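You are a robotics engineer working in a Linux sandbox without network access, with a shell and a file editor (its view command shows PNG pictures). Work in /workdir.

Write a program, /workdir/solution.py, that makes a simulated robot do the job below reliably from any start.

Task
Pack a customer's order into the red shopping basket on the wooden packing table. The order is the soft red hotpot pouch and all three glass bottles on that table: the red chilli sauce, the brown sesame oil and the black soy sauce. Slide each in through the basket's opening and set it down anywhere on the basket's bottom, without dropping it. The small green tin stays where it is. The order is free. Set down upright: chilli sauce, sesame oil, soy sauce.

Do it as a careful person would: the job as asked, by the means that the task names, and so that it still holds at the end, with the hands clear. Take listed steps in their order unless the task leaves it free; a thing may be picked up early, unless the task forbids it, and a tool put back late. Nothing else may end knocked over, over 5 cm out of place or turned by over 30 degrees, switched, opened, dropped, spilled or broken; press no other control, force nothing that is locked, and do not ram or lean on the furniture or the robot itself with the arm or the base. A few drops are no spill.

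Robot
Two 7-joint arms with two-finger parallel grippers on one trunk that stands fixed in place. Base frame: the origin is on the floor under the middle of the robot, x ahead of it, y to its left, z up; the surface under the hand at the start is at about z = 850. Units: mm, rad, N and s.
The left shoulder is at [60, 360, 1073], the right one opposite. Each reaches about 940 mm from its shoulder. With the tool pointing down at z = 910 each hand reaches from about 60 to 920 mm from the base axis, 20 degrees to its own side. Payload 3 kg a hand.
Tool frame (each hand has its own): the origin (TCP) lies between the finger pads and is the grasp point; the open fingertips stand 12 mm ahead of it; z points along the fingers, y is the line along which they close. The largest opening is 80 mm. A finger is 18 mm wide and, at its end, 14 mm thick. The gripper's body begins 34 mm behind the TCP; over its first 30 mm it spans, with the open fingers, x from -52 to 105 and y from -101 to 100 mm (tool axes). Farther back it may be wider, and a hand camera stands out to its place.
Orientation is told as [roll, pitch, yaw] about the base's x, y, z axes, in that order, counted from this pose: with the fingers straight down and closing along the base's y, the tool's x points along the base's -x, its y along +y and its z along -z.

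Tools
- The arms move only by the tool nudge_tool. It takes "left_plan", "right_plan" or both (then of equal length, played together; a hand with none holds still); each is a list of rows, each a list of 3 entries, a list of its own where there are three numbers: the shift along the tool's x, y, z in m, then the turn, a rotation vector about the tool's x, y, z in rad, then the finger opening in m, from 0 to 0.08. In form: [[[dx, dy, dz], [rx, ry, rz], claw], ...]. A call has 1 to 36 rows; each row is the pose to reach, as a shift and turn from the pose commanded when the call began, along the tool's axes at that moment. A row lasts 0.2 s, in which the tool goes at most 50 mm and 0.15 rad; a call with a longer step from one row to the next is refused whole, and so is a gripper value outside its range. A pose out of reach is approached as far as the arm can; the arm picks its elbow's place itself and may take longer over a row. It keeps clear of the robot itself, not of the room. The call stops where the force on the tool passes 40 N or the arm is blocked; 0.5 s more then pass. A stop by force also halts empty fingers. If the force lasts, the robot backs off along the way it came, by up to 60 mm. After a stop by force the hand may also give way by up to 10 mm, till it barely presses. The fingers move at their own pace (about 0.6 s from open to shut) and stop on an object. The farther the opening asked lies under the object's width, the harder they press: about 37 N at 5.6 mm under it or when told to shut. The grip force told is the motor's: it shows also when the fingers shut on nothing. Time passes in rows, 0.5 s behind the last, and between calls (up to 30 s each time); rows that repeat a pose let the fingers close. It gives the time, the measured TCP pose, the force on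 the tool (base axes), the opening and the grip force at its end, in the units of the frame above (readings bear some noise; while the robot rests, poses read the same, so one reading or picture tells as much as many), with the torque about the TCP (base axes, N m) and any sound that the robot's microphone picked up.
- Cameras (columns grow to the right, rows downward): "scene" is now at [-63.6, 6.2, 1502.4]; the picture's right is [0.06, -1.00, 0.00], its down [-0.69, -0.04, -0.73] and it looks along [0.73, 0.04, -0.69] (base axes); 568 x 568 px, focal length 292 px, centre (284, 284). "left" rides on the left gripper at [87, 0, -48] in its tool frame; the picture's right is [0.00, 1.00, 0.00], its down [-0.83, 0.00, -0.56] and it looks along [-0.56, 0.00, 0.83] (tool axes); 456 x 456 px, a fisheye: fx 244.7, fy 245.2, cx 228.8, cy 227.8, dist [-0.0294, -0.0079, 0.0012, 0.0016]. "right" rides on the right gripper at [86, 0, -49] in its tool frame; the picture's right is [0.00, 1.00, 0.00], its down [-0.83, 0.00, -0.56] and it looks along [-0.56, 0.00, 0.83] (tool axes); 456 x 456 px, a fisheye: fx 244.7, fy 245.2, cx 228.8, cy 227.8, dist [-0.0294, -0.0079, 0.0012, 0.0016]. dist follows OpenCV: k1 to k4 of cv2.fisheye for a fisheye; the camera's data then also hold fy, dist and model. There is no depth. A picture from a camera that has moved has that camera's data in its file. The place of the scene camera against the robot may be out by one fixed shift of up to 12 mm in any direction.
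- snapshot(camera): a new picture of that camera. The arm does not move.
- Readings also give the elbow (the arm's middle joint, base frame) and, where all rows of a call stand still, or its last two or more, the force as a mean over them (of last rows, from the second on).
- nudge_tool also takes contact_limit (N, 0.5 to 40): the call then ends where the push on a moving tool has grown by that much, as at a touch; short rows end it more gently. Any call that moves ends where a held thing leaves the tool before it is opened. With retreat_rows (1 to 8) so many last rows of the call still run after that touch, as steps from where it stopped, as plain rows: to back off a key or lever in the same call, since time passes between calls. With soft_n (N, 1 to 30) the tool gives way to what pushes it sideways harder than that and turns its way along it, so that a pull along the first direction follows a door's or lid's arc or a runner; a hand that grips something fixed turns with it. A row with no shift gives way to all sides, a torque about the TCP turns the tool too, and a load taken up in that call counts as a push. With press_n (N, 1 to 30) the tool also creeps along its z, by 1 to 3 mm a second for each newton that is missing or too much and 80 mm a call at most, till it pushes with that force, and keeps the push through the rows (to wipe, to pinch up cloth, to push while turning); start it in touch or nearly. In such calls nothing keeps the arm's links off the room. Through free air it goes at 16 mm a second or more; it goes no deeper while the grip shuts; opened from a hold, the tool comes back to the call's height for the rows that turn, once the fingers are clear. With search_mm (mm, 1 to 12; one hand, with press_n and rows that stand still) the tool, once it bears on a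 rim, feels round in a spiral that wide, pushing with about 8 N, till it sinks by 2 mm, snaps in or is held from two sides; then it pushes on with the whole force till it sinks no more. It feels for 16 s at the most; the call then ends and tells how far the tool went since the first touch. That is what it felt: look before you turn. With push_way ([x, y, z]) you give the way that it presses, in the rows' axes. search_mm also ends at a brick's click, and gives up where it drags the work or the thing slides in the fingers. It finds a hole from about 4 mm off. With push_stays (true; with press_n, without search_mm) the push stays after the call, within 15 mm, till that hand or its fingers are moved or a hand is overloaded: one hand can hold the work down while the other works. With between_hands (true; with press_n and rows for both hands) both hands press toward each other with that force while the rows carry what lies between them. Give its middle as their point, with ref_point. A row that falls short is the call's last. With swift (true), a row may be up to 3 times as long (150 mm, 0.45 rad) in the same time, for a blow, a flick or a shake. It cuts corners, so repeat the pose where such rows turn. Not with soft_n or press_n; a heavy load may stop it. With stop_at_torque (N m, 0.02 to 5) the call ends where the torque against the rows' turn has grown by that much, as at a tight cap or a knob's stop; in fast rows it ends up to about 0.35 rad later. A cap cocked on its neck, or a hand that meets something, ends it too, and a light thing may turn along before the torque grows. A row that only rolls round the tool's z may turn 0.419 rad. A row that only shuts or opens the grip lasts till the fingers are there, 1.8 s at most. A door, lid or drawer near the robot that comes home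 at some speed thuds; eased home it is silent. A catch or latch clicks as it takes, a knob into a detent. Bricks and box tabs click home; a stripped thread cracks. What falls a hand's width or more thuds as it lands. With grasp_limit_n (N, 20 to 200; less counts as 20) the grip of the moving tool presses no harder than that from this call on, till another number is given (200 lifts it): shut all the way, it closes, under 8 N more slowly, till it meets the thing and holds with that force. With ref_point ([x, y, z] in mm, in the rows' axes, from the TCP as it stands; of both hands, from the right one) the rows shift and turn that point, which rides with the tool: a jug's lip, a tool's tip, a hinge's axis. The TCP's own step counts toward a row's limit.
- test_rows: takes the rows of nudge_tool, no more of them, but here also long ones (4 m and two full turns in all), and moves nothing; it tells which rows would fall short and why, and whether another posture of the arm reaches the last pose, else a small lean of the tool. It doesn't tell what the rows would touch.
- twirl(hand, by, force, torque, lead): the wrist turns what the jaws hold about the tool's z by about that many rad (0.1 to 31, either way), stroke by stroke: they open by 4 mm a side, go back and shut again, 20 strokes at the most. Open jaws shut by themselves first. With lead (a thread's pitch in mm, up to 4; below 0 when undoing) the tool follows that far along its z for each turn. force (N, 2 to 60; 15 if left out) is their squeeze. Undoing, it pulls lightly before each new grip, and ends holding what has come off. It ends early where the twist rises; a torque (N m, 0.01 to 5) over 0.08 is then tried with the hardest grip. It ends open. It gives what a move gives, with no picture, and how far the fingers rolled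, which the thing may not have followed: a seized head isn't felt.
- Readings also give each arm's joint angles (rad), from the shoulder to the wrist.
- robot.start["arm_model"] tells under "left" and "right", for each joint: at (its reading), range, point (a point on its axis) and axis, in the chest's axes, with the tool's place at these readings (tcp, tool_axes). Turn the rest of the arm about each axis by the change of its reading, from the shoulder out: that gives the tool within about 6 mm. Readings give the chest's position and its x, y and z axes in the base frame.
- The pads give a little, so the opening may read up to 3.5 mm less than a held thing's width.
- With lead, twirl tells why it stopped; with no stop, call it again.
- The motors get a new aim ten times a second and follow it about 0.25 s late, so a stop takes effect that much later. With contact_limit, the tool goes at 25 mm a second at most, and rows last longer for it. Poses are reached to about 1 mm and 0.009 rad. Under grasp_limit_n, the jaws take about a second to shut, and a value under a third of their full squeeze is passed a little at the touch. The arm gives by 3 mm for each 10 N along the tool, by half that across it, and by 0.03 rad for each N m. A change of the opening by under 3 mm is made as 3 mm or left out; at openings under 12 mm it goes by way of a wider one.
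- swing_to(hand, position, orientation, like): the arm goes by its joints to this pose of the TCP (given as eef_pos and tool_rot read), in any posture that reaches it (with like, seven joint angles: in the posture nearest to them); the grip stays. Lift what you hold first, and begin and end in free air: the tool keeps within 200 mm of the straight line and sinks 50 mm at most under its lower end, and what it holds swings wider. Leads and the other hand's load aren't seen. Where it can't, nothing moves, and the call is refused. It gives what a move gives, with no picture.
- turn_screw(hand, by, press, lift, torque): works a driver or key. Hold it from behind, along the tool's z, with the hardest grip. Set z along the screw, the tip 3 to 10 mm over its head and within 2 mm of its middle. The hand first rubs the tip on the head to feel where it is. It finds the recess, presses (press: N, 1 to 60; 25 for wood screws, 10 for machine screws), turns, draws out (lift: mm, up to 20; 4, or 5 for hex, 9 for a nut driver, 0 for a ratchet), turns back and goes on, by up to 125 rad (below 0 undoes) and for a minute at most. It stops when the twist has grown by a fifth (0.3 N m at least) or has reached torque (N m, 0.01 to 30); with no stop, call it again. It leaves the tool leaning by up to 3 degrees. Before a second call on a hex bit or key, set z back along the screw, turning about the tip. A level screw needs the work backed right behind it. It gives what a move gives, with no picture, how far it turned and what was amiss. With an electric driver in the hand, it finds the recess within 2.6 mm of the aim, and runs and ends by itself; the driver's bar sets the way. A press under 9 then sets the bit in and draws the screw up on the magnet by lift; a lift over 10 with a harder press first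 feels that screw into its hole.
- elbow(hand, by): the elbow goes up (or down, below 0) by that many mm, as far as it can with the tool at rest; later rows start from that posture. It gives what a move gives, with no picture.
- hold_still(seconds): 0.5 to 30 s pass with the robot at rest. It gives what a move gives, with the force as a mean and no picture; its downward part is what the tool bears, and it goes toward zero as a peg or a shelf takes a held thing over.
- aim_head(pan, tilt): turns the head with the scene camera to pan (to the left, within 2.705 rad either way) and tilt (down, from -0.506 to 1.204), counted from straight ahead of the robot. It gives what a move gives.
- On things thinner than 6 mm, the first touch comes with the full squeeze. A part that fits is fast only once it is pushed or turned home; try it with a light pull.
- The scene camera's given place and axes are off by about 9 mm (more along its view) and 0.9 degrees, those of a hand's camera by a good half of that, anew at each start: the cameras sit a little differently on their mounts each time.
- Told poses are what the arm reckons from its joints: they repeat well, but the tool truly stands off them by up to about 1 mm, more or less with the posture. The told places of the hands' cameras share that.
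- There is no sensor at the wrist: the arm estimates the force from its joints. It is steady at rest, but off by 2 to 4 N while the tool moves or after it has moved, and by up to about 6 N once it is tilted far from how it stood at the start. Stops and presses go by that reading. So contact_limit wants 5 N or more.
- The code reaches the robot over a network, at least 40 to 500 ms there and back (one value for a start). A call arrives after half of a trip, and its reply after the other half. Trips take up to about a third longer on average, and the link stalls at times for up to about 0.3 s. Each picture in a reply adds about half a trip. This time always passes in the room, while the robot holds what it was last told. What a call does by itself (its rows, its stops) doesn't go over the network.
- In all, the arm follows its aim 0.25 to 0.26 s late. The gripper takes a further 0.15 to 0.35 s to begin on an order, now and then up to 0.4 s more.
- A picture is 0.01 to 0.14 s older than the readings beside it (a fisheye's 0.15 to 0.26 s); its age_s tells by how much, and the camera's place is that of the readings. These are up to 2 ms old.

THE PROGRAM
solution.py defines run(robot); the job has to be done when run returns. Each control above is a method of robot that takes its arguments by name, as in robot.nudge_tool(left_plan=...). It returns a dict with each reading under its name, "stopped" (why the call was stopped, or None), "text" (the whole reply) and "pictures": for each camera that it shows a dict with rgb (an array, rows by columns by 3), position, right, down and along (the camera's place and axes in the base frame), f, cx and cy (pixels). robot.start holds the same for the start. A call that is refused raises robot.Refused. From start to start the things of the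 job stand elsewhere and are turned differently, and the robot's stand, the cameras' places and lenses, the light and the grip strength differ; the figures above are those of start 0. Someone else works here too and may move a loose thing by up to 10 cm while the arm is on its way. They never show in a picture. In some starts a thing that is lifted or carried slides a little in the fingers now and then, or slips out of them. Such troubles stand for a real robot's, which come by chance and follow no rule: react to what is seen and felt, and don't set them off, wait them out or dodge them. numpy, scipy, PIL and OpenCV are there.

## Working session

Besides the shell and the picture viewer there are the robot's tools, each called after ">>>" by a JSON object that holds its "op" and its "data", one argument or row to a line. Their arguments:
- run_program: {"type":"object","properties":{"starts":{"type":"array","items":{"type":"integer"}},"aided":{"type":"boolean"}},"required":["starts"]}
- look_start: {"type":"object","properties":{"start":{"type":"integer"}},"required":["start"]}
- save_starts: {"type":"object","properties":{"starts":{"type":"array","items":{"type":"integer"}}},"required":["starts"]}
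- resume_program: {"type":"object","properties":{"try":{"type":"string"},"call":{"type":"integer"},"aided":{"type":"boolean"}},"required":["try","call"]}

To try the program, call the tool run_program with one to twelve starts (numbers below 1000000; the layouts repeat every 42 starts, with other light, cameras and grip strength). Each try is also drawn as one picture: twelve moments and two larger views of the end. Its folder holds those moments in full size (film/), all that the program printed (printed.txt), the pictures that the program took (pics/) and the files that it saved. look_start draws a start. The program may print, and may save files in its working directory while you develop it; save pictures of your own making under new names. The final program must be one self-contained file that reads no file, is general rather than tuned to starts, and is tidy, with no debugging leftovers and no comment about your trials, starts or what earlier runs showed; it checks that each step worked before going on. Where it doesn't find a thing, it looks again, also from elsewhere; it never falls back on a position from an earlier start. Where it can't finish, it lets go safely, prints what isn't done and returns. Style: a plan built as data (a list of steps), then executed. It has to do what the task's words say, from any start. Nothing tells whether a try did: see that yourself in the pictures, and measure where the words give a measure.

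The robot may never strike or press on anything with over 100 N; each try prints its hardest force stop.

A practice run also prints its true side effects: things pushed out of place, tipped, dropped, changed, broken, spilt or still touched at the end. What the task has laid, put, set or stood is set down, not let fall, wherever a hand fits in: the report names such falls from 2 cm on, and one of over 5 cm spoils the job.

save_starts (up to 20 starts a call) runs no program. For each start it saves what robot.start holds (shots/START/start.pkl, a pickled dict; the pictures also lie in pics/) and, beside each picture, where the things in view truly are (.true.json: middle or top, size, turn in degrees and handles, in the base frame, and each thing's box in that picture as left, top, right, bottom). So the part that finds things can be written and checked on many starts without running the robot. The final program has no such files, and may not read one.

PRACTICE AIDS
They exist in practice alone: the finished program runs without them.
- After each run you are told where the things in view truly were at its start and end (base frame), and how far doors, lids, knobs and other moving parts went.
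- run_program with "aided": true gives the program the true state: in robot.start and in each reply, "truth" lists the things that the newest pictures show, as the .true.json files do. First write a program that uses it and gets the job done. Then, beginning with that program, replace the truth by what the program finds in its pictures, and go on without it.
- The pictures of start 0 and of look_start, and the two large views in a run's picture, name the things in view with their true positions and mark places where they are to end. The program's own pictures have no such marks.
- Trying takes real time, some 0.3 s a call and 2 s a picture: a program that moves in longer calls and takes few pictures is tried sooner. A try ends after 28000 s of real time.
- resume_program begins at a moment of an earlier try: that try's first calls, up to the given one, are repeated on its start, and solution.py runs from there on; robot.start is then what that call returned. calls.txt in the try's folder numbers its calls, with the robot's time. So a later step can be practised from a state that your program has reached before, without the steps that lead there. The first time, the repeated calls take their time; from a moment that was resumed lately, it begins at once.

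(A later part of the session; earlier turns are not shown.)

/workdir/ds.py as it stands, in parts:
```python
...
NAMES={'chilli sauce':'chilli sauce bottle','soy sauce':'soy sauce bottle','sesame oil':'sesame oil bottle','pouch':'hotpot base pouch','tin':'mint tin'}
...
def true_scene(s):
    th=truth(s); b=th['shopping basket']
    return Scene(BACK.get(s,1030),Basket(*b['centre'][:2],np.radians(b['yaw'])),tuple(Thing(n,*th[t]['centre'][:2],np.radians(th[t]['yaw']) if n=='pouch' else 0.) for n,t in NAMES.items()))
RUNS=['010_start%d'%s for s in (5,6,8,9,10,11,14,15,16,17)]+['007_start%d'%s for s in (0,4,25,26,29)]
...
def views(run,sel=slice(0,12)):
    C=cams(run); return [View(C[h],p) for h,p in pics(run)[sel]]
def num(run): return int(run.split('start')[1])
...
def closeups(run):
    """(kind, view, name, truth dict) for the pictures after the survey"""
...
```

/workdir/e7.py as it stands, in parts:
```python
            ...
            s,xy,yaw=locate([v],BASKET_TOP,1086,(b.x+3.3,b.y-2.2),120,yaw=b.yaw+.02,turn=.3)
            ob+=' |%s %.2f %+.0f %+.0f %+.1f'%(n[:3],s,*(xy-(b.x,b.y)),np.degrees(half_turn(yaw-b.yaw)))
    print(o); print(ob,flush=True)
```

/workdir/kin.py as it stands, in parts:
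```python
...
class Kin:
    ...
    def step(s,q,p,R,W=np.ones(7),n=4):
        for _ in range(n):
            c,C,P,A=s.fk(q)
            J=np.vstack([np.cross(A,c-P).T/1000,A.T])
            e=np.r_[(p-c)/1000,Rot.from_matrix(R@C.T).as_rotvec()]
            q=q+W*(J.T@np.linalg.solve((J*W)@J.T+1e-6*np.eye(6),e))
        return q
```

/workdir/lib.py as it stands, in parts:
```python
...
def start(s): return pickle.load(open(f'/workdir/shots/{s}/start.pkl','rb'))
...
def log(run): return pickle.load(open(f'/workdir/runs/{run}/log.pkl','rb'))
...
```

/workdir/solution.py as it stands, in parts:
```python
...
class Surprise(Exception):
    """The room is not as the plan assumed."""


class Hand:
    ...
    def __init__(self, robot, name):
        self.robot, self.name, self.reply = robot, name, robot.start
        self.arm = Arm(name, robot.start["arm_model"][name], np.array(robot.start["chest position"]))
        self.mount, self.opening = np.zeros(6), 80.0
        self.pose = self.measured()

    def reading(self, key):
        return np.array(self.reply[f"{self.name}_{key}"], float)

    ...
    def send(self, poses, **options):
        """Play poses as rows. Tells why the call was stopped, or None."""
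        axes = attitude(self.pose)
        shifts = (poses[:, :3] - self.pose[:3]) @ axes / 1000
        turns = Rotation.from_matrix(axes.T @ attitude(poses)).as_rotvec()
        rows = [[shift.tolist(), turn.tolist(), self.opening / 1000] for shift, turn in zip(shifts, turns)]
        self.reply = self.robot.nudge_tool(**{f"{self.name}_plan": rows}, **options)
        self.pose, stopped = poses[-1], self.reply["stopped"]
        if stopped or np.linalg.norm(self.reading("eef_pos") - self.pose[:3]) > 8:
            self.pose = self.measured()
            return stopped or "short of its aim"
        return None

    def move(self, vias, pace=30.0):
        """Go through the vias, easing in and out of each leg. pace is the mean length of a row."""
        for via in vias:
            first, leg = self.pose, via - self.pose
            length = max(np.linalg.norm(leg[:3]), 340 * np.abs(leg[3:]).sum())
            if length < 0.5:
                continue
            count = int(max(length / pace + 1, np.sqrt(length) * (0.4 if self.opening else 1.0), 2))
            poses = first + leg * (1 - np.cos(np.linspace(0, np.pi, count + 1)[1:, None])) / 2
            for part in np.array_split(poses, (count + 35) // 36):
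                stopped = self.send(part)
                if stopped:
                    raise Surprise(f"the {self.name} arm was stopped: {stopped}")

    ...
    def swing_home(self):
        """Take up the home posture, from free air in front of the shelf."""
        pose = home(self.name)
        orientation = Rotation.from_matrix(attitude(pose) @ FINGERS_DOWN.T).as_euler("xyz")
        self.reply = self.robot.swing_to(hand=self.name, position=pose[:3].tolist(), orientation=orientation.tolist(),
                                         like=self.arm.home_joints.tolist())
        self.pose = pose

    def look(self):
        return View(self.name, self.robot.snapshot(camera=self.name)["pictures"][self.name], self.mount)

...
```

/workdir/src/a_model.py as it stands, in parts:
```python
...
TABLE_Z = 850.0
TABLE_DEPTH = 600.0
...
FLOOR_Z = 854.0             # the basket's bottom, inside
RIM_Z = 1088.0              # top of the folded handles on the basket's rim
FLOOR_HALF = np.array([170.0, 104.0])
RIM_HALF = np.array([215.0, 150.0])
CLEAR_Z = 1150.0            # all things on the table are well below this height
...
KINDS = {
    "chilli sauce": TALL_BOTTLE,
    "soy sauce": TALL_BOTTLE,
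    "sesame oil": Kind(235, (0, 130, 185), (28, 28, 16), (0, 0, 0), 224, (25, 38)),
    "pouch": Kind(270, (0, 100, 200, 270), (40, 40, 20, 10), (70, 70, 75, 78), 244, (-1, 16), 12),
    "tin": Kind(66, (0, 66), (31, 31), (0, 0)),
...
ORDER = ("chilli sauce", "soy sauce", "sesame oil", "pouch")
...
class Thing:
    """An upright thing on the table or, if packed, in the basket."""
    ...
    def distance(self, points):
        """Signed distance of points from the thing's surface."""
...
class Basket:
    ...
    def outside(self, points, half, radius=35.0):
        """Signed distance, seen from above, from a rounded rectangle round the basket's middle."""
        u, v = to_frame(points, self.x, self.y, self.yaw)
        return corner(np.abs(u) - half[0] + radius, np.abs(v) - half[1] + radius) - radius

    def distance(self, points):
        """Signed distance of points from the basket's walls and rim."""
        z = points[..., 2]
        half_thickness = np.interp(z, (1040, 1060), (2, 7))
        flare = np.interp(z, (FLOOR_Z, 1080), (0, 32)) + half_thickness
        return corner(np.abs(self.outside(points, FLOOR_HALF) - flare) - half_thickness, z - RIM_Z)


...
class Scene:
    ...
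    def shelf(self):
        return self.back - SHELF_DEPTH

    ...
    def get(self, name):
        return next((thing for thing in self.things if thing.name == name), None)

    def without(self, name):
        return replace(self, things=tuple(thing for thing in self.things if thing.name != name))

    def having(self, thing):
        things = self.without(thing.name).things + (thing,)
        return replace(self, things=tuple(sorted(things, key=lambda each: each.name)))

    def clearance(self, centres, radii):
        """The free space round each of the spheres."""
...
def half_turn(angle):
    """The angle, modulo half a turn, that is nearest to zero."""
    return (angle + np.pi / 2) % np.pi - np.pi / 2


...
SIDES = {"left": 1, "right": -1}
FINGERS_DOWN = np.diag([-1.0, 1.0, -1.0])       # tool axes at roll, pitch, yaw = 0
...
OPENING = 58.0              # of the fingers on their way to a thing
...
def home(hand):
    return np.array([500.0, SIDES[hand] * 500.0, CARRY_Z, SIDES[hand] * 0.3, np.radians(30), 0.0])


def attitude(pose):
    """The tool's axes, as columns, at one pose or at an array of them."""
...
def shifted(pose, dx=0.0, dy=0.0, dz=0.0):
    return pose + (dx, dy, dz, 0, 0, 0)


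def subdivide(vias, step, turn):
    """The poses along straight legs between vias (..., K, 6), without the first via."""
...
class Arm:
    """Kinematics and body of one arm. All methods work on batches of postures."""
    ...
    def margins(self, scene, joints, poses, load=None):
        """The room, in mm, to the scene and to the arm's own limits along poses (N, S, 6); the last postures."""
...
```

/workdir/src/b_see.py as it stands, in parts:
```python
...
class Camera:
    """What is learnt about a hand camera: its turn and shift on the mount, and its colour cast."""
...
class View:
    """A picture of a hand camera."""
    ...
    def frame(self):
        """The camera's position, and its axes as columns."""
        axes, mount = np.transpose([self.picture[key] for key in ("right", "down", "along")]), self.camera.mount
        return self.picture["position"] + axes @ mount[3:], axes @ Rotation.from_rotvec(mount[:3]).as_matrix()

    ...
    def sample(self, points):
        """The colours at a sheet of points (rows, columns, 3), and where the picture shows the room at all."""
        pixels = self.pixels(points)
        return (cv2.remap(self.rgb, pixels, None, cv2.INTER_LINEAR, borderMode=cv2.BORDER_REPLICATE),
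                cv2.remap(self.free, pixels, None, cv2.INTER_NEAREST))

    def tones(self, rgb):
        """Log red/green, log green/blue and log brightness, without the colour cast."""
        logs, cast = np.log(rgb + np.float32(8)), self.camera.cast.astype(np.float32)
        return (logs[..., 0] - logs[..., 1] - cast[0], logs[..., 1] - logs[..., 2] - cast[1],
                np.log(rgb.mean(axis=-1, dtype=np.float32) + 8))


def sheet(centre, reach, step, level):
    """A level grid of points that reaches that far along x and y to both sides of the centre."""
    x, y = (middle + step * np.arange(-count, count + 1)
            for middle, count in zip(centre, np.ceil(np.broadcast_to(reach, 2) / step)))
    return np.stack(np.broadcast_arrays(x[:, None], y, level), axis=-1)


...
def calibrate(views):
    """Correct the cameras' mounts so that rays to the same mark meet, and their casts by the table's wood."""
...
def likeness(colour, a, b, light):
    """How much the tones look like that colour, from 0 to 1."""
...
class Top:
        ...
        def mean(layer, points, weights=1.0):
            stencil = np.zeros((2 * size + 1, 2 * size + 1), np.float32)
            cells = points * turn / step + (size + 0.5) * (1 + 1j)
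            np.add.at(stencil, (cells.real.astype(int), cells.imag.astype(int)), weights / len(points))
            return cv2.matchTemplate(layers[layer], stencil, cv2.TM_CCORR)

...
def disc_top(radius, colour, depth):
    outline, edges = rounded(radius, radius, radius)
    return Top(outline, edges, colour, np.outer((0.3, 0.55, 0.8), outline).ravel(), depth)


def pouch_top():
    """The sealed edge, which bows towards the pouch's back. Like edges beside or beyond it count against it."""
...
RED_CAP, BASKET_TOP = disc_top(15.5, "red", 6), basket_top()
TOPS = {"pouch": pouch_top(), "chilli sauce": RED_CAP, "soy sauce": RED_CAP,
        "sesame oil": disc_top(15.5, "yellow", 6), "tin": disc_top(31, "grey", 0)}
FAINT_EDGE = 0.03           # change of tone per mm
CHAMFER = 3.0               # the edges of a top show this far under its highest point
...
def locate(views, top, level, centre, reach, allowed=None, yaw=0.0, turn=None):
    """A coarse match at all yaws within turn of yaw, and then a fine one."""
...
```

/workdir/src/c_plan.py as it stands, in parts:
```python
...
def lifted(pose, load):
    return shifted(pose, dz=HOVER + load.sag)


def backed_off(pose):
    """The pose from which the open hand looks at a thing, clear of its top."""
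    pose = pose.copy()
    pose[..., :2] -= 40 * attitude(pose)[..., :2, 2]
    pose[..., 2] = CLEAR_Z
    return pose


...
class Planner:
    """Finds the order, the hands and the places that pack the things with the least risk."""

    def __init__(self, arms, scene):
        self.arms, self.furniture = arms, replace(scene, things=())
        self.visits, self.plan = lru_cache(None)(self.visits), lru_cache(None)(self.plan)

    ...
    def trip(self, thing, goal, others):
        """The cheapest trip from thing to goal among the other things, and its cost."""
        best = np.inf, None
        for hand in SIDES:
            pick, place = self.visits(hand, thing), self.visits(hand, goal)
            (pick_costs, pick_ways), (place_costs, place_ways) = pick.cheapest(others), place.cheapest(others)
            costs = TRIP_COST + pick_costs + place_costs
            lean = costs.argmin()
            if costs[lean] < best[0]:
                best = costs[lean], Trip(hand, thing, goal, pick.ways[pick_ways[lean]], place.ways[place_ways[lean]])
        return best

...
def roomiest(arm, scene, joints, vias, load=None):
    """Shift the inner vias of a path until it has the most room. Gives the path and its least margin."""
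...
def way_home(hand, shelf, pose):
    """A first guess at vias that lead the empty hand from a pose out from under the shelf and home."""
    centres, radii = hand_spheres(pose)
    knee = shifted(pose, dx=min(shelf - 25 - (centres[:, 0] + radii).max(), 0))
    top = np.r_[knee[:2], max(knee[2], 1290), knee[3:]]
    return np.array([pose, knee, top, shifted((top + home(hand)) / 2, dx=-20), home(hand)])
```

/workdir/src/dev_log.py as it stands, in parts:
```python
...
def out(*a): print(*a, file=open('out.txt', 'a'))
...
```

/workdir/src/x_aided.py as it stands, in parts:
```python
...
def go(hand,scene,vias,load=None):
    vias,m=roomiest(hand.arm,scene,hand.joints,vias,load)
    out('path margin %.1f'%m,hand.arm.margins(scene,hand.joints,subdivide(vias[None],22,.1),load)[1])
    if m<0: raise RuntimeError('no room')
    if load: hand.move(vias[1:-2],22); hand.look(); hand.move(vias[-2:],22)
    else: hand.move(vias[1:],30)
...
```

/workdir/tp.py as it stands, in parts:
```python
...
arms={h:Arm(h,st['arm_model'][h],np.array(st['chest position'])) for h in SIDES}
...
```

View /workdir/v/a.png

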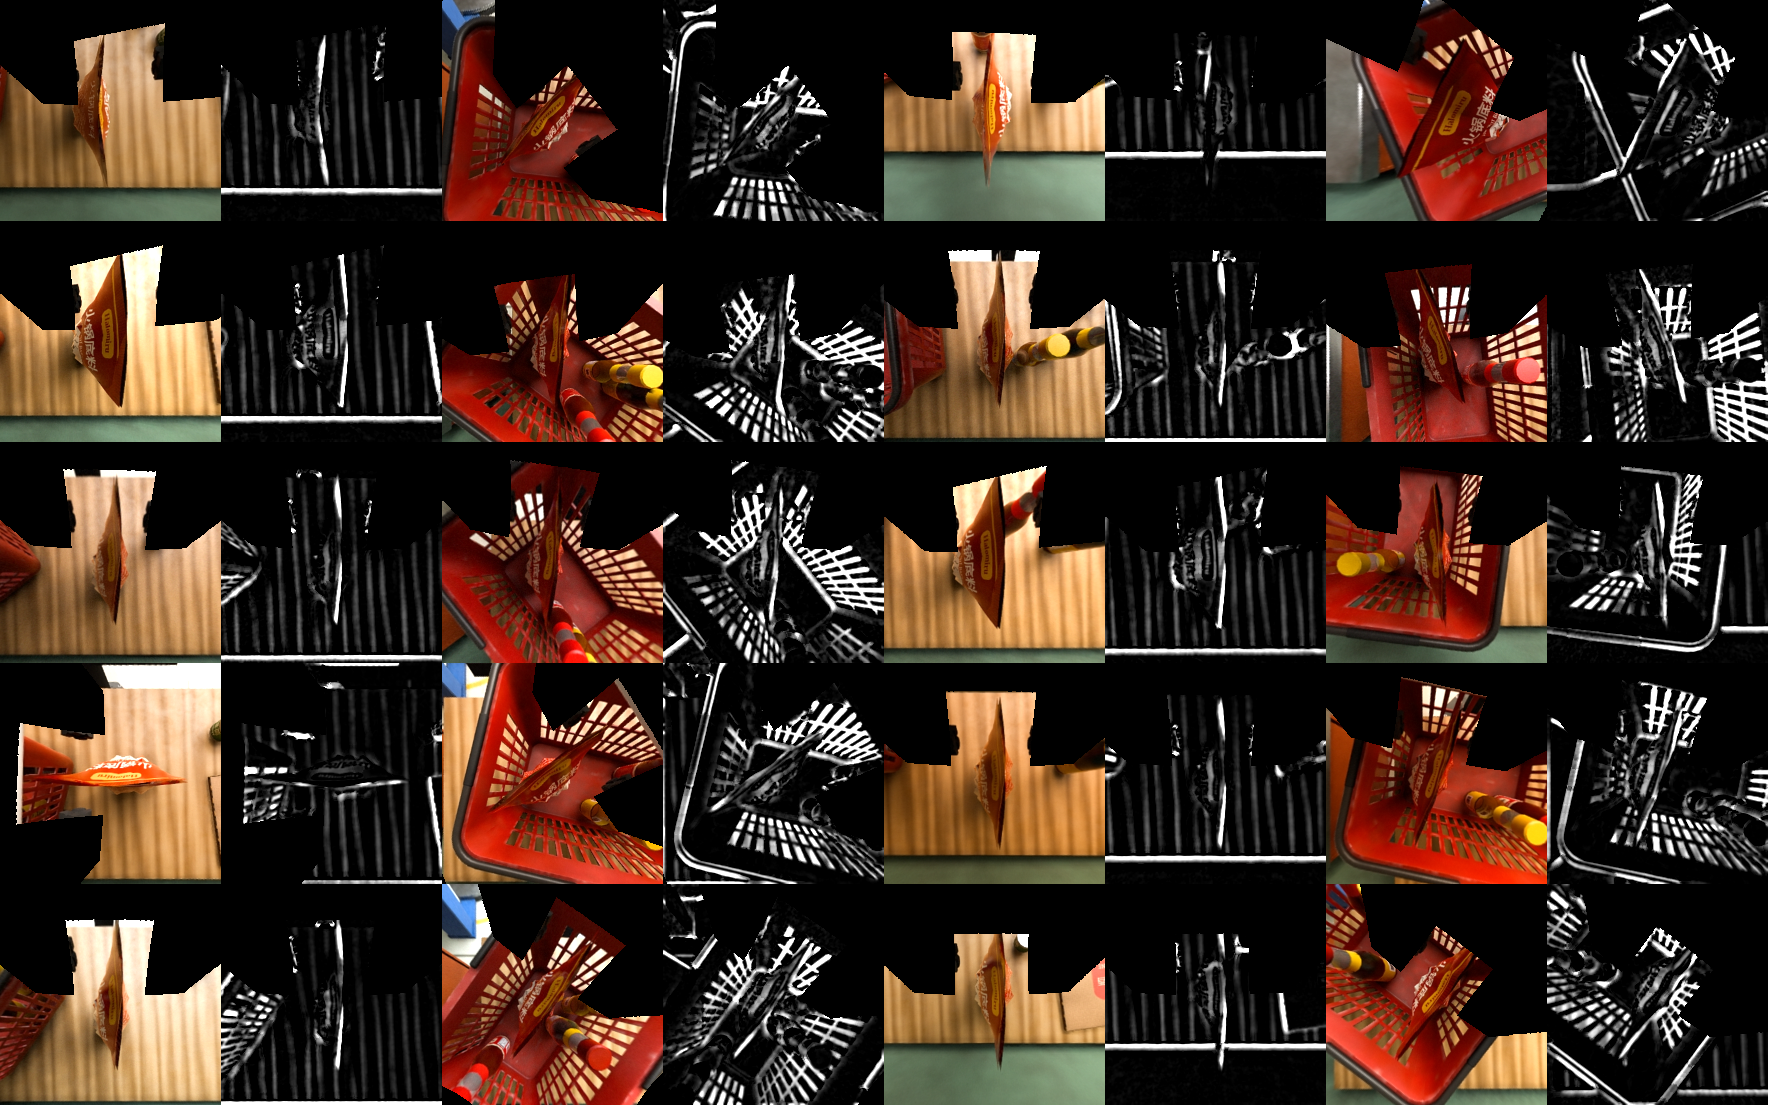

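```bash
cd /workdir && cat > e10.py <<'EOF'
from ds import *
def visible(v,sc,t):
    top=np.array([t.x,t.y,t.foot+t.kind.height]); o=TOPS[t.name].outline; o=o[::20]*np.exp(1j*t.yaw)
    P=top+np.c_[o.real,o.imag,0*o.real]
    rays=P+np.linspace(0.02,.9,30)[:,None,None]*(v.frame()[0]-P)
    return (v.sample(P[None])[1][0]*(sc.without(t.name).clearance(rays,np.zeros(1)).min(0)>0)).mean(),np.linalg.norm(top-v.frame()[0])
rows=[]
for run in RUNS[int(sys.argv[1]):10:2]:
    sc=true_scene(num(run)); b=sc.basket; ob='%2d basket'%num(run)
    for i,kind,v,n,th in closeups(run):
        t=th[NAMES[n]]; c=np.array(t['centre'])
        things=tuple(Thing(k,*th[NAMES[k]]['centre'][:2],sc.get(k).yaw,bool(b.outside(np.array(th[NAMES[k]]['centre']),FLOOR_HALF)<0)) for k in NAMES)
        now=replace(sc,things=things)
        if kind=='held' and b.outside(c,FLOOR_HALF)<0:
            s,xy,yaw=locate([v],BASKET_TOP,1086,(b.x+3.3,b.y-2.2),120,yaw=b.yaw+.02,turn=.3)
            ob+=' |%s %.2f %+.0f %+.0f %+.1f'%(n[:3],s,*(xy-(b.x,b.y)),np.degrees(half_turn(yaw-b.yaw)))
        if kind!='held':
            for t in things:
                if t.name=='tin' or (t.name=='pouch' and t.packed) or (kind=='close' and t.name==n): continue
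                vis,d=visible(v,now,t)
                if vis<.8: continue
                s=locate([v],TOPS[t.name],t.foot+t.kind.height,t.xy,5,yaw=t.yaw,turn=.05)[0]
                s2=max(locate([v],TOPS[t.name],t.foot+t.kind.height,t.xy+o,5,yaw=t.yaw,turn=.05)[0] for o in ((50,0),(-50,0),(0,50),(0,-50)))
                rows.append((t.name[:3]+'*'*t.packed,kind,int(d),round(float(s),2),round(float(s2),2)))
    print(ob,flush=True)
for k in sorted({r[:2] for r in rows}): print(k,*['%d:%.2f/%.2f'%r[2:] for r in sorted(rows) if r[:2]==k])
EOF
python3 e10.py 0 > p0.txt & python3 e10.py 1 > p1.txt; wait; cat p0.txt p1.txt
```

```text
 5 basket |chi 0.66 -1 -3 +0.0 |soy 0.55 +0 +3 +0.5 |pou 0.55 -1 +1 -0.2 |ses 0.61 +0 -1 +0.3
 8 basket |chi 0.54 -3 +2 -0.2 |soy 0.62 -3 +3 +0.3 |ses 0.66 -2 +3 +0.3 |pou 0.54 -3 +1 -0.4
10 basket |ses 0.50 -1 -4 +0.3 |chi 0.56 -3 -1 +0.0 |pou 0.57 -1 -2 +0.0 |soy 0.59 -1 -1 +0.5
14 basket |soy 0.67 +0 -0 -0.2 |ses 0.54 +0 -2 -0.6 |chi 0.65 +1 +1 -0.4 |pou 0.66 -1 +1 +0.0
16 basket |chi 0.61 -1 +0 -0.3 |soy 0.52 +1 +0 -0.2 |ses 0.62 +0 +2 +0.0 |pou 0.64 -4 +2 -0.6
('chi', 'close') 153:0.92/0.00 168:0.89/0.00
('chi*', 'close') 144:0.83/0.30 163:0.88/0.34 173:0.76/0.29 183:0.73/0.20 183:0.87/0.27 184:0.81/0.24 192:0.72/0.39 243:0.74/0.23
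('chi*', 'home') 418:0.59/0.32 443:0.67/0.29 487:0.70/0.29 519:0.69/0.45 585:0.69/0.42
('pou', 'close') 173:1.31/1.11 188:0.97/0.95 209:0.66/0.50
('ses', 'close') 200:0.87/0.02
('ses*', 'close') 176:0.81/0.00 178:0.88/0.00 191:0.93/0.02 202:0.86/0.05
('ses*', 'home') 494:0.77/0.14 503:0.73/-0.00 505:0.76/0.00 556:0.67/0.03
('soy', 'close') 158:0.88/-0.00 159:0.93/-0.00 200:0.90/0.00
('soy*', 'close') 136:0.78/0.25 153:0.85/0.25 156:0.68/0.31 160:0.74/0.35 163:0.74/0.39 173:0.78/0.33
('soy*', 'home') 467:0.62/0.41 526:0.59/0.21 553:0.66/0.26 573:0.63/0.22
 6 basket |pou 0.48 +2 -4 +0.3 |ses 0.64 +0 -0 +0.0 |soy 0.60 +0 -0 +0.0 |chi 0.68 +0 +0 +0.0
 9 basket |chi 0.53 -0 -0 +0.3 |pou 0.59 -1 -2 +0.9 |ses 0.56 -1 -0 +0.3 |soy 0.57 -1 +0 +0.1
11 basket |ses 0.66 -2 -0 -0.2 |pou 0.46 -6 -1 +0.5 |chi 0.64 +0 -1 -0.6 |soy 0.57 -5 +1 -0.3
15 basket |chi 0.59 +0 -0 -0.6 |ses 0.35 +0 -0 +0.7 |pou 0.54 +0 +1 -0.8 |soy 0.62 -1 +3 +0.3
17 basket |soy 0.65 -3 +1 +0.0 |chi 0.63 -1 -0 -0.4 |ses 0.67 -1 -1 +0.5 |pou 0.53 -2 +1 +0.9
('chi', 'close') 217:0.87/0.40
('chi*', 'close') 146:0.74/0.29 152:0.78/0.51 163:0.71/0.38 169:0.67/0.34 182:0.83/0.51
('chi*', 'home') 416:0.89/0.26 417:0.74/0.40 509:0.62/0.34
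('pou', 'close') 228:1.17/1.02
('ses', 'close') 169:0.84/0.13 198:0.91/0.06 212:0.51/0.00 228:0.43/0.02
('ses*', 'close') 169:0.83/-0.00 173:0.91/0.00 183:0.90/0.11 184:0.90/0.18 186:0.91/0.45 225:0.90/-0.00 306:0.81/-0.00
('ses*', 'home') 449:0.81/0.00 452:0.85/0.29 469:0.83/0.00 514:0.74/0.02
('soy', 'close') 153:0.91/0.00 239:0.76/0.00 264:0.88/-0.00 266:0.87/0.00 350:0.65/0.37
('soy*', 'close') 161:0.83/0.22 163:0.85/0.44 169:0.75/0.24 212:0.79/0.56 217:0.80/0.31
('soy*', 'home') 412:0.61/0.30 474:0.66/0.23 482:0.53/0.39 511:0.69/0.31
```

```bash
cd /workdir && python3 - <<'EOF'
from lib import *
for run in sorted(glob.glob('runs/010_*'))[:10]:
    st,l=log(run[5:]); o=run[14:].ljust(3)
    for i,(n,k,r) in enumerate(l):
        if 'contact_limit' in k:
            h='left' if 'left_plan' in k else 'right'; p=l[i-1][2]; q=l[i+1][2]
            o+=' | z %.0f>%.0f Fz %.0f>%.0f>%.0f g%.0f %s'%(p[h+'_eef_pos'][2],r[h+'_eef_pos'][2],p[h+'_force'][2],r[h+'_force'][2],q[h+'_force'][2],r[h+'_finger_gap'],'s' if r['stopped'] else '-')
    print(o)
print(l[-1][2]['text']); print([r['text'] for n,k,r in l if 'contact_limit' in k][0]); print(l[-3][2]['clock'])
EOF
```

```text
10  | z 1093>1078 Fz -10>-8>-3 g32 s | z 1107>1092 Fz -12>-10>-4 g30 s | z 1126>1097 Fz -6>-4>-2 g2 s | z 1108>1092 Fz -8>-5>-0 g30 s
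11  | z 1094>1078 Fz -6>-5>1 g32 s | z 1126>1098 Fz -5>-1>-1 g0 s | z 1103>1088 Fz -8>-5>1 g31 s | z 1106>1090 Fz -9>-5>0 g31 s | z 1108>1090 Fz -7>-5>-0 g30 s
14  | z 1106>1091 Fz -8>-6>1 g31 s | z 1092>1075 Fz -10>-8>-3 g32 s | z 1105>1091 Fz -6>-5>2 g32 s | z 1127>1097 Fz -4>-1>2 g1 s
15  | z 1107>1091 Fz -7>-8>-2 g32 s | z 1094>1077 Fz -7>-7>-2 g31 s | z 1126>1099 Fz -3>-1>1 g1 s | z 1106>1091 Fz -7>-7>1 g30 s
16  | z 1107>1091 Fz -9>-5>-0 g32 s | z 1106>1091 Fz -7>-4>1 g32 s | z 1094>1078 Fz -7>-6>-2 g30 s | z 1126>1097 Fz -4>-0>-1 g2 s
17  | z 1107>1091 Fz -8>-6>0 g31 s | z 1107>1090 Fz -9>-6>-1 g32 s | z 1092>1078 Fz -9>-7>-2 g32 s | z 1126>1100 Fz -5>-1>-1 g1 s
5   | z 1106>1091 Fz -8>-6>-0 g32 s | z 1108>1092 Fz -7>-6>1 g31 s | z 1126>1094 Fz -3>-1>-1 g1 s | z 1093>1079 Fz -4>-5>1 g32 s
6   | z 1126>1093 Fz -4>-0>-1 g0 s | z 1093>1078 Fz -7>-6>-0 g31 s | z 1106>1091 Fz -8>-7>0 g31 s | z 1107>1091 Fz -8>-6>-1 g31 s
8   | z 1107>1091 Fz -7>-4>2 g32 s | z 1104>1088 Fz -9>-7>-1 g32 s | z 1107>1091 Fz -5>-3>1 g30 s | z 1094>1084 Fz -6>-7>1 g31 s | z 1127>1116 Fz 2>3>4 g1 s
9   | z 1107>1091 Fz -7>-5>2 g30 s | z 1126>1095 Fz -3>1>0 g0 s | z 1092>1078 Fz -6>-5>1 g32 s | z 1107>1091 Fz -8>-5>-1 g30 s
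taken
clock: 81.3
left_eef_pos: [500.0, 499.9, 1371.8]
left_tool_rot: [0.001, 0.523, -2.843]
left_force: [0.2, -1.2, -0.3]
left_wrist_torque: [-0.17, -0.29, 0.01]
left_finger_gap: 58.0
left_grasp_force: 0.0
left_joint angles: [-0.253, -0.541, -0.038, 2.011, -0.024, 1.147, -3.133]
left_elbow: [-30.0, 340.1, 1386.2]
right_eef_pos: [607.2, -296.6, 1091.2]
right_tool_rot: [-0.002, 0.49, -3.028]
right_force: [-1.0, 1.1, -4.8]
right_wrist_torque: [0.21, -0.06, -0.1]
right_finger_gap: 30.0
right_grasp_force: 37.1
right_joint angles: [-0.037, -0.197, 0.152, 2.416, 0.066, 0.429, -3.187]
right_elbow: [79.0, -348.0, 1398.9]
right joints allow a turn about the tool's z of: [5.934, -0.524]
chest position: [0.0, -0.1, 1072.9]
chest axes: [[1.0, 0.0, -0.0001], [0.0, 1.0, 0.0001], [0.0001, -0.0001, 1.0]]
head pan, tilt: [-0.246, 0.614]
stopped in row 7 (right hand): the force on the tool changed by as much as was asked; the commanded pose now lies on the row's line, as far along as the tool got
228.2
```

```bash
cd /workdir && cat >> src/b_see.py <<'EOF'


def sight(views, thing, reach, turn):
    """The thing as the views show it near its place, or None."""
    score, xy, yaw = locate(views, TOPS[thing.name], thing.foot + thing.kind.height, thing.xy, reach,
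                            yaw=thing.yaw, turn=turn)
    return replace(thing, x=xy[0], y=xy[1], yaw=yaw) if score > FOUND else None


def in_sight(view, scene, thing):
    """Whether nothing hides the thing's top from the camera."""
    outline = TOPS[thing.name].outline[::20] * np.exp(1j * thing.yaw)
    points = np.c_[outline.real, outline.imag, np.zeros(len(outline))] + (*thing.xy, thing.foot + thing.kind.height)
    rays = points + np.linspace(0, 0.9, 30)[:, None, None] * (view.frame()[0] - points)
    return view.sample(points[None])[1].all() and scene.without(thing.name).clearance(rays, np.zeros(1)).min() > 0


def mean_likeness(views, points, colour):
    """For each row of a sheet of points, how much it looks like that colour in the views."""
    total, count = 0, 1
    for view in views:
        rgb, free = view.sample(points)
        total, count = total + (free * likeness(colour, *view.tones(rgb))).sum(axis=1), count + free.sum(axis=1)
    return total / count


def find_basket(views, back):
    score, xy, yaw = locate(views, BASKET_TOP, RIM_Z, (back - TABLE_DEPTH / 2, 0), (200, 550))
    return Basket(*xy, half_turn(yaw)) if score > FOUND else None


def find_thing(views, scene, name):
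    """Search the table and then the basket, but not where the scene has other things."""
    kind, basket = KINDS[name], scene.basket
    for packed, centre, reach in ((False, (scene.back - TABLE_DEPTH / 2, 150), (TABLE_DEPTH / 2, 680)),
                                  (True, (basket.x, basket.y), 220)):
        def allowed(places):
            inside = -basket.outside(places, RIM_HALF)
            free = [other.distance(places * (1, 1, 0) + (0, 0, 1050)) > 10 for other in scene.things]
            return np.all(free + [inside > 22 if packed else inside < -8], axis=0)

        level = (FLOOR_Z if packed else TABLE_Z) + kind.height
        score, xy, yaw = locate(views, TOPS[name], level, centre, reach, allowed)
        if score > FOUND:
            return Thing(name, *xy, yaw, packed)
    return None


def name_sauces(views, bottles):
    """Of the bottles with red caps, the chilli sauce has the red neck label and the soy sauce the yellow one."""
    def redness(bottle):
        label = sheet(bottle.xy, 4, 4, bottle.foot + 155)
        return np.mean(mean_likeness(views, label, "red") - mean_likeness(views, label, "yellow"))

    bottles = sorted(bottles, key=redness)
    only_chilli = len(bottles) == 1 and redness(bottles[0]) > 0.1
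    return [replace(bottle, name=name) for bottle, name in zip(bottles, ("soy sauce", "chilli sauce")[only_chilli:])]


def perceive(views):
    """The scene that the views show, with the things that stand upright in it, or None without the basket."""
    strip = sheet((1030, 400), (250, 300), 2, TABLE_Z)
    back = strip[ndimage.gaussian_filter1d(mean_likeness(views, strip, "wood"), 2, order=1).argmin(), 0, 0]
    scene = Scene(back, find_basket(views, back), ())
    if scene.basket is None:
        return None
    for name in TOPS:
        thing = find_thing(views, scene, name)
        scene = scene.having(thing) if thing else scene
    sauces = [thing for thing in scene.things if TOPS[thing.name] is RED_CAP]
    return replace(scene, things=tuple(set(scene.things) - set(sauces)) + tuple(name_sauces(views, sauces)))
EOF
python3 - <<'EOF'
s=open('/workdir/src/b_see.py').read()
s=s.replace('''TOPS = {"pouch": pouch_top(), "chilli sauce": RED_CAP, "soy sauce": RED_CAP,
        "sesame oil": disc_top(15.5, "yellow", 6), "tin": disc_top(31, "grey", 0)}
''','''TOPS = {"chilli sauce": RED_CAP, "soy sauce": RED_CAP, "sesame oil": disc_top(15.5, "yellow", 6),
        "pouch": pouch_top(), "tin": disc_top(31, "grey", 0)}
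FOUND = 0.34                # the least score of a match that is believed
''')
s=s.replace('''    return replace(scene, things=tuple(set(scene.things) - set(sauces)) + tuple(name_sauces(views, sauces)))
''','''    return scene.without("chilli sauce").without("soy sauce").having(*name_sauces(views, sauces))
''')
open('/workdir/src/b_see.py','w').write(s)
s=open('/workdir/src/a_model.py').read()
s=s.replace('''    def having(self, thing):
        things = self.without(thing.name).things + (thing,)
        return replace(self, things=tuple(sorted(things, key=lambda each: each.name)))
''','''    def having(self, *things):
        named = {thing.name: thing for thing in self.things + things}
        return replace(self, things=tuple(named[name] for name in sorted(named)))
''')
open('/workdir/src/a_model.py','w').write(s)
EOF
cat > e11.py <<'EOF'
from ds import *
for run in RUNS[int(sys.argv[1])::2]:
    V=views(run); sc=true_scene(num(run)); t0=time.time(); g=perceive(V[2:]); b=sc.basket
    o='%2d back %+.0f B %+.0f %+.0f %+.1f'%(num(run),g.back-sc.back,g.basket.x-b.x,g.basket.y-b.y,np.degrees(half_turn(g.basket.yaw-b.yaw)))
    for t in sc.things:
        f=g.get(t.name); o+=' |%s '%t.name[:3]+('%+.0f %+.0f%s'%(*(f.xy-t.xy),'*'*f.packed) if f else 'MISSING')
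    print(o,'%.0fs'%(time.time()-t0),flush=True)
EOF
python3 e11.py 0 > p0.txt & python3 e11.py 1 > p1.txt; wait; cat p0.txt p1.txt
cat > e12.py <<'EOF'
from tp import *
LOOKS=((610,440,1280,15,52),(460,240,1372,10,30),(610,130,1270,-15,52),(560,-40,1372,-30,33))
L2=((560,620,1300,0,45),(570,300,1250,0,50),(440,80,1300,-20,40),(580,-10,1260,0,52))
for L in (LOOKS,L2):
  for back in (930,980):
    sc=Scene(back,Basket(650,-200,0),())
    for h,arm in arms.items():
        sg=SIDES[h]; v=np.array([home(h)]+[[x,sg*y,z,sg*np.radians(a),np.radians(t),0] for x,y,z,a,t in L]+[home(h)]); j=arm.home_joints; o=[]
        for k in range(len(v)-1):
            m,j=arm.margins(sc,j,subdivide(v[None,k:k+2],15,.05)); j=j[0]; o.append(m.min())
        print(back,h,np.array(o),np.abs(j-arm.home_joints).max())
EOF
python3 e12.py
```

```text
 5 back +0 B -2 -1 +0.1 |chi -0 +0 |soy -1 +0 |ses -2 +2 |pou -2 -0 |tin +0 +2 9s
 8 back +0 B -2 +2 +0.5 |chi -1 -0 |soy -1 -1 |ses -3 +0 |pou +2 +1 |tin -1 +1 8s
10 back +2 B -1 +0 +0.2 |chi +1 -2 |soy -1 -1 |ses -0 -2 |pou -2 -1 |tin +1 -1 9s
14 back +4 B +0 -0 -0.4 |chi -0 +0 |soy +1 +1 |ses -0 +1 |pou +0 -2 |tin +1 +3 8s
16 back +4 B -2 +0 -0.7 |chi -1 -0 |soy -2 +0 |ses +0 +1 |pou -1 +0 |tin +1 +1 8s
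 0 back +0 B -1 +1 +0.3 |chi -1 +1 |soy -1 +1 |ses -1 +1 |pou +6 -1 |tin +0 +1 8s
25 back +2 B -2 -1 +0.0 |chi -1 -0 |soy -2 -1 |ses -1 +1 |pou -1 -2 |tin +0 -0 9s
29 back +0 B -0 -0 -0.3 |chi -0 -0 |soy -1 -1 |ses -1 +1 |pou -0 +1 |tin +1 +2 9s
 6 back +0 B +1 -0 -0.2 |chi -0 +1 |soy -1 -0 |ses -1 +1 |pou -4 +0 |tin +1 +1 9s
 9 back +2 B -1 -1 +0.2 |chi -0 -1 |soy +0 -1 |ses -1 -1 |pou +1 +1 |tin +0 +2 9s
11 back +0 B +0 -1 -0.3 |chi -0 -1 |soy -2 -1 |ses +1 +0 |pou -3 +0 |tin +0 -0 9s
15 back +2 B -1 +2 +0.4 |chi -0 -1 |soy -1 -0 |ses +1 +1 |pou -2 +0 |tin +0 +1 8s
17 back -2 B +1 +0 +0.4 |chi -1 -0 |soy -2 -1 |ses -2 -0 |pou -6 -1 |tin -1 -0 8s
 4 back +2 B -0 +1 +0.3 |chi +0 -0 |soy +1 -0 |ses +0 +0 |pou +0 -4 |tin +1 +1 8s
26 back +0 B -0 +1 +0.0 |chi -1 +1 |soy -0 +1 |ses -0 +1 |pou -2 +15 |tin +0 +0 9s
930 left [25.36 26.81 26.07 25.62 27.69] 0.01627888238269576
930 right [25.36 26.81 26.07 25.62 27.7 ] 0.01599447669849846
980 left [25.36 26.81 26.07 25.62 27.69] 0.01627888238269576
980 right [25.36 26.81 26.07 25.62 27.7 ] 0.01599447669849846
930 left [-17.68 -15.05  28.31  23.45  26.04] 0.11254286374614247
930 right [-17.74 -15.11  28.31  23.46  26.04] 0.1126360530608505
980 left [-17.68 -15.05  28.31  23.45  26.04] 0.11254286374614247
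980 right [-17.74 -15.11  28.31  23.46  26.04] 0.1126360530608505
```

```bash
cd /workdir && sed -i 's/L2=((560,620,1300,0,45)/L2=((590,560,1330,15,42)/; s/for L in (LOOKS,L2)/for L in (L2,)/' e12.py && python3 e12.py
cat > src/d_act.py <<'EOF'


# ------------------------------------------------------------------ moving

class Surprise(Exception):
    """The room is not as the plan assumed."""


class Hand:
    """One arm of the robot: its last readings, the pose that it was last told and the way that it came."""

    def __init__(self, robot, name):
        self.robot, self.name, self.reply = robot, name, robot.start
        self.arm = Arm(name, robot.start["arm_model"][name], np.array(robot.start["chest position"]))
        self.camera, self.opening, self.load = Camera(), OPENING, None
        self.pose, self.trail = self.measured(), []

    def reading(self, key):
        return np.array(self.reply[f"{self.name}_{key}"], float)

    def measured(self):
        axes = Rotation.from_euler("xyz", self.reading("tool_rot")).as_matrix() @ FINGERS_DOWN
        return np.r_[self.reading("eef_pos"), np.arctan2(axes[0, 1], -axes[1, 1]),
                     np.arctan2(axes[2, 0], -axes[2, 2]), np.arcsin(-axes[2, 1])]

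    @property
    def joints(self):
        return self.reading("joint angles")

    def holds(self, kind):
        return kind.held_gap[0] < self.reading("finger_gap") < kind.held_gap[1] and self.reading("grasp_force") > 11

    def send(self, poses, **options):
        """Play poses as rows. Tells why the call was stopped, or None."""
        axes = attitude(self.pose)
        shifts = (poses[:, :3] - self.pose[:3]) @ axes / 1000
        turns = Rotation.from_matrix(axes.T @ attitude(poses)).as_rotvec()
        rows = [[shift.tolist(), turn.tolist(), self.opening / 1000] for shift, turn in zip(shifts, turns)]
        self.reply = self.robot.nudge_tool(**{f"{self.name}_plan": rows}, **options)
        self.pose, stopped = poses[-1], self.reply["stopped"]
        if stopped or np.linalg.norm(self.reading("eef_pos") - self.pose[:3]) > 8:
            measured = self.measured()
            measured[3] += 2 * np.pi * np.round((self.pose[3] - measured[3]) / (2 * np.pi))
            self.pose, stopped = measured, stopped or "it fell short of its aim"
        if self.load and ("left the tool" in str(stopped) or not self.holds(self.load.kind)):
            name, self.load = self.load.name, None
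            raise Surprise(f"the {name} slipped out of the fingers")
        return stopped

    def move(self, vias, pace=30.0, **options):
        """Go through the vias, easing in and out of each leg. pace is the mean length of a row."""
        for via in vias:
            first, leg = self.pose, via - self.pose
            length = max(np.linalg.norm(leg[:3]), 340 * np.abs(leg[3:]).sum())
            if length < 0.5:
                continue
            count = int(max(length / pace + 1, np.sqrt(length) * (1.0 if self.load else 0.4), 2))
            poses = first + leg * (1 - np.cos(np.linspace(0, np.pi, count + 1)[1:, None])) / 2
            self.trail.append(first)
            for part in np.array_split(poses, (count + 35) // 36):
                stopped = self.send(part, **options)
                if stopped:
                    raise Surprise(f"the {self.name} arm was stopped: {stopped}")

    def set_fingers(self, opening):
        self.opening = opening
        self.send(np.tile(self.pose, (5, 1)))

    def lower(self, height):
        """Lower the load until something bears it. Tells how far above that height of the hand this was."""
        for _ in range(3):
            first, last = self.pose, np.r_[self.pose[:2], height - 8, self.pose[3:]]
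            rows = min(int(abs(first[2] - last[2]) / 3) + 1, 36)
            self.send(np.linspace(first, last, rows + 1)[1:], contact_limit=5)
            if self.pose[2] < height + 3 + self.load.kind.sag or self.pose[2] > first[2] - 3:
                break
        return self.pose[2] - height

    def release(self):
        """Open the fingers and back off."""
        self.load = None
        self.set_fingers(OPENING)
        if self.pose[2] < CLEAR_Z:
            self.move([backed_off(self.pose)], 12)

    def swing_home(self):
        """Take up the home posture, from free air in front of the shelf."""
        if np.abs(self.joints - self.arm.home_joints).max() > 0.15:
            pose = home(self.name)
            orientation = Rotation.from_matrix(attitude(pose) @ FINGERS_DOWN.T).as_euler("xyz")
            self.reply = self.robot.swing_to(hand=self.name, position=pose[:3].tolist(),
                                             orientation=orientation.tolist(), like=self.arm.home_joints.tolist())
            self.pose = pose
            if self.reply["stopped"]:
                self.pose = self.measured()
                raise Surprise(f"the {self.name} arm was stopped: {self.reply['stopped']}")

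    def look(self):
        return View(self.camera, self.robot.snapshot(camera=self.name)["pictures"][self.name])

    def look_from_the_sides(self, scene):
        """Pictures of what is under the hand from its left and its right, as far as there is room."""
        here, views = self.pose, []
        for side in (1, -1):
            shifts = np.array([(-back + 1j * side * aside) * np.exp(1j * here[3])
                               for aside in (75, 50) for back in (50, 10, 90)])
            poses = np.array([shifted(here, shift.real, shift.imag, rise) for shift in shifts for rise in (50, 15)])
            paths = subdivide(np.stack([np.broadcast_to(here, poses.shape), poses], axis=1), 20, 1)
            roomy = self.arm.margins(scene, self.joints, paths)[0][:, 1:].min(axis=1) > 10
            if roomy.any():
                self.move([poses[roomy.argmax()]])
                views.append(self.look())
                self.move([here])
        return views
EOF
cat > src/e_job.py <<'EOF'


# ------------------------------------------------------------------ the job

ROUNDS = 8                  # surveys at the most
# Poses of the left hand (x, y, z, heading and lean in degrees) for a survey, and for a second look.
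TOURS = (((610, 440, 1280, 15, 52), (460, 240, 1372, 10, 30), (610, 130, 1270, -15, 52), (560, -40, 1372, -30, 33)),
         ((590, 560, 1330, 15, 42), (570, 300, 1250, 0, 50), (440, 80, 1300, -20, 40), (580, -10, 1260, 0, 52)))
ACTIONS = ("approach", "take", "carry", "set_down", "withdraw")


@dataclass(frozen=True)
class Step:
    action: str             # the method of Packer that does the step and checks it
    trip: Trip


class Packer:
    """Surveys the table, makes the plan and executes its steps."""

    def __init__(self, robot):
        self.robot, self.hands = robot, {name: Hand(robot, name) for name in SIDES}
        self.scene = self.planner = None
        self.unseen, self.blocked, self.doubted = set(), set(), set()

    def pack(self):
        """Work until a survey shows nothing more that can be packed."""
        for _ in range(ROUNDS):
            try:
                self.survey()
                plan = self.make_plan()
                if not plan:
                    return
                while plan:
                    step, *plan = plan
                    expected = self.scene.having(step.trip.goal)
                    getattr(self, step.action)(self.hands[step.trip.hand], step.trip)
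                    if step.action == "withdraw" and self.scene != expected:
                        plan = self.make_plan()
            except (Surprise, self.robot.Refused) as surprise:
                print(f"Looking again: {surprise}")
                self.recover()

    def make_plan(self):
        _, trips = self.planner.plan(self.scene)
        return [Step(action, trip) for trip in trips for action in ACTIONS]

    # -------------------------------------------------------------- looking

    def wake(self):
        """Bring both hands from where they start to their homes. Gives a picture of each on the way."""
        for hand in self.hands.values():
            x, y, _, *angles = hand.pose
            hand.move([np.r_[x - 10, y, 1270, angles], np.r_[480, hand.arm.side * 330, 1330, angles]])
        views = [hand.look() for hand in self.hands.values()]
        for hand in self.hands.values():
            hand.swing_home()
        return views

    def tour(self, stops):
        views = []
        for hand in self.hands.values():
            views.append(hand.look())
            for x, y, z, heading, lean in stops:
                side = hand.arm.side
                hand.move([np.array([x, side * y, z, side * np.radians(heading), np.radians(lean), 0])])
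                views.append(hand.look())
            hand.move([home(hand.name)])
            hand.swing_home()
        return views

    def survey(self):
        """Find the basket and all things anew, with a second tour if one of them is missing."""
        earlier, views = self.scene, [] if self.hands["left"].trail else self.wake()
        for stops in TOURS:
            views += self.tour(stops)
            if earlier is None:
                calibrate(views)
            scene = perceive(views)
            if scene and len(scene.things) == len(KINDS):
                break
        if scene is None:
            raise Surprise("the basket is not in sight")
        self.unseen = {name for name in ORDER if not scene.get(name)}
        packed = [thing for thing in earlier.things if thing.packed and thing.name in self.unseen] if earlier else []
        self.scene = scene.having(*packed)
        self.planner = Planner({name: hand.arm for name, hand in self.hands.items()}, self.scene, self.blocked)

    def inspect(self, hand, thing, reach, turn):
        """Look at a thing from close by. The pouch, and what isn't seen at once, is looked at from the sides too."""
        seen = None if thing.name == "pouch" else sight([hand.look()], thing, reach, turn)
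        return seen or sight(hand.look_from_the_sides(self.scene) + [hand.look()], thing, reach, turn)

    # -------------------------------------------------------------- the steps

    def way(self, hand, vias):
        """The vias, shifted so that the hand and its load have the most room."""
        scene, load = (self.scene.without(hand.load.name), hand.load.kind) if hand.load else (self.scene, None)
        vias, margin = roomiest(hand.arm, scene, hand.joints, vias, load)
        out('path margin %.1f' % margin)
        return vias, margin

    def approach(self, hand, trip):
        """Bring the hand over the thing and see that it stands where it stood."""
        vias, margin = self.way(hand, way_home(hand.name, self.scene.shelf, backed_off(trip.way_out[0]))[::-1])
        if margin < 0:
            self.blocked.add((trip.hand, trip.thing))
            raise Surprise(f"there is no room on the way to the {trip.thing.name}")
        hand.move(vias[1:])
        seen = self.inspect(hand, trip.thing, 30, 0.3)
        out('SEEN', trip.thing, seen)
        if not seen or np.linalg.norm(seen.xy - trip.thing.xy) > (22 if seen.name == "pouch" else 9):
            raise Surprise(f"the {trip.thing.name} is not where it was")
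        self.scene = self.scene.having(replace(trip.thing, x=(seen.x + trip.thing.x) / 2, y=(seen.y + trip.thing.y) / 2))

    def take(self, hand, trip):
        """Grip the thing and lift it a little."""
        thing = self.scene.get(trip.thing.name)
        grip = np.r_[thing.xy, trip.way_out[0, 2:]]
        hand.move([grip], 12, contact_limit=12)
        hand.look()
        hand.set_fingers(0)
        if not hand.holds(thing.kind):
            raise Surprise(f"the fingers did not close on the {thing.name}")
        hand.load, hand.trail = thing, []
        hand.move([lifted(grip, thing.kind)], 6)

    def carry(self, hand, trip):
        """Carry the thing over its goal, see that the basket is still there, and bring it down."""
        between = (trip.way_out[-1] + trip.way_in[-1]) / 2
        vias, margin = self.way(hand, [hand.pose, *trip.way_out[2:], between, *trip.way_in[:0:-1]])
        if margin < -4:
            self.blocked.add((trip.hand, trip.goal))
            raise Surprise(f"there is no room to carry the {trip.thing.name}")
        hand.move(vias[1:-2], 22)
        if trip.goal.packed:
            basket = self.scene.basket
            score, xy, yaw = locate([hand.look()], BASKET_TOP, RIM_Z, (basket.x, basket.y), 120, yaw=basket.yaw, turn=0.4)
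            out('BASKET', score, xy - (basket.x, basket.y), yaw - basket.yaw)
            if score > 0.25 and np.hypot(*xy - (basket.x, basket.y)) + 150 * abs(yaw - basket.yaw) > 14:
                raise Surprise("the basket has been moved")
        hand.move(vias[-2:], 16)

    def set_down(self, hand, trip):
        """Lower the thing until it stands, and let go of it."""
        if hand.lower(trip.way_in[0, 2]) > 26 + 2 * trip.goal.kind.sag:
            self.blocked.add((trip.hand, trip.goal))
            raise Surprise(f"something lies under the {trip.goal.name}")
        self.scene = self.scene.having(trip.goal)
        hand.release()

    def withdraw(self, hand, trip):
        """See that the thing stands, note where, and go home."""
        seen = self.inspect(hand, trip.goal, 45, 0.45)
        out('SEEN', trip.goal, seen)
        if not seen:
            raise Surprise(f"the {trip.goal.name} is not seen standing where it was set down")
        if np.linalg.norm(seen.xy - trip.goal.xy) > 6:
            self.scene = self.scene.having(seen)
        self.go_home(hand)

    def go_home(self, hand):
        if np.abs(hand.pose - home(hand.name)).max() > 0.01:
            hand.move(self.way(hand, way_home(hand.name, self.scene.shelf, hand.pose))[0][1:])
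        hand.swing_home()

    # -------------------------------------------------------------- giving up a trip

    def recover(self):
        """Put back what a hand holds, along the way it came, and bring the hands home."""
        for hand in self.hands.values():
            if hand.load:
                try:
                    hand.move(hand.trail[:0:-1], 16)
                    hand.lower(hand.load.foot + hand.load.kind.grip_height)
                except Surprise as surprise:
                    print(f"While putting it back, {surprise}")
            if hand.pose[2] < CLEAR_Z or not hand.opening:
                hand.release()
            self.go_home(hand)

    def report(self):
        for name in ORDER:
            thing = self.scene and self.scene.get(name)
            if not (thing and thing.packed):
                print(f"Not done: the {name} is not in the basket" + ("." if thing else ", and it was not found."))
            elif name in self.unseen:
                print(f"Not sure: the {name} was set down in the basket, but is not seen standing there.")


def run(robot):
    packer = Packer(robot)
    try:
        packer.pack()
    except (Surprise, robot.Refused) as surprise:
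        print(f"Giving up: {surprise}")
    packer.report()
    out('FINAL', packer.scene)
EOF
python3 - <<'EOF'
s=open('/workdir/src/c_plan.py').read()
s=s.replace('''    def __init__(self, arms, scene):
        self.arms, self.furniture = arms, replace(scene, things=())
''','''    def __init__(self, arms, scene, blocked=()):
        self.arms, self.furniture, self.blocked = arms, replace(scene, things=()), blocked
''')
s=s.replace('''        for hand in SIDES:
            pick, place =''','''        for hand in SIDES:
            if any(hand == barred and spot.name == thing.name and np.linalg.norm(spot.xy - end.xy) < 20
                   for barred, spot in self.blocked for end in (thing, goal)):
                continue
            pick, place =''')
open('/workdir/src/c_plan.py','w').write(s)
EOF
cat > mk.sh <<'EOF'
cat src/a_model.py src/b_see.py src/c_plan.py src/d_act.py src/e_job.py src/dev_log.py > solution.py && python3 -m py_compile solution.py
EOF
sh mk.sh; wc solution.py
```

```text
930 left [26.57 28.05 28.34 23.28 25.76] 0.01572807748256294
930 right [26.57 28.05 28.34 23.29 25.77] 0.015799939473055136
980 left [26.57 28.05 28.34 23.28 25.76] 0.01572807748256294
980 right [26.57 28.05 28.34 23.29 25.77] 0.015799939473055136
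 1177  7000 57288 solution.py
```

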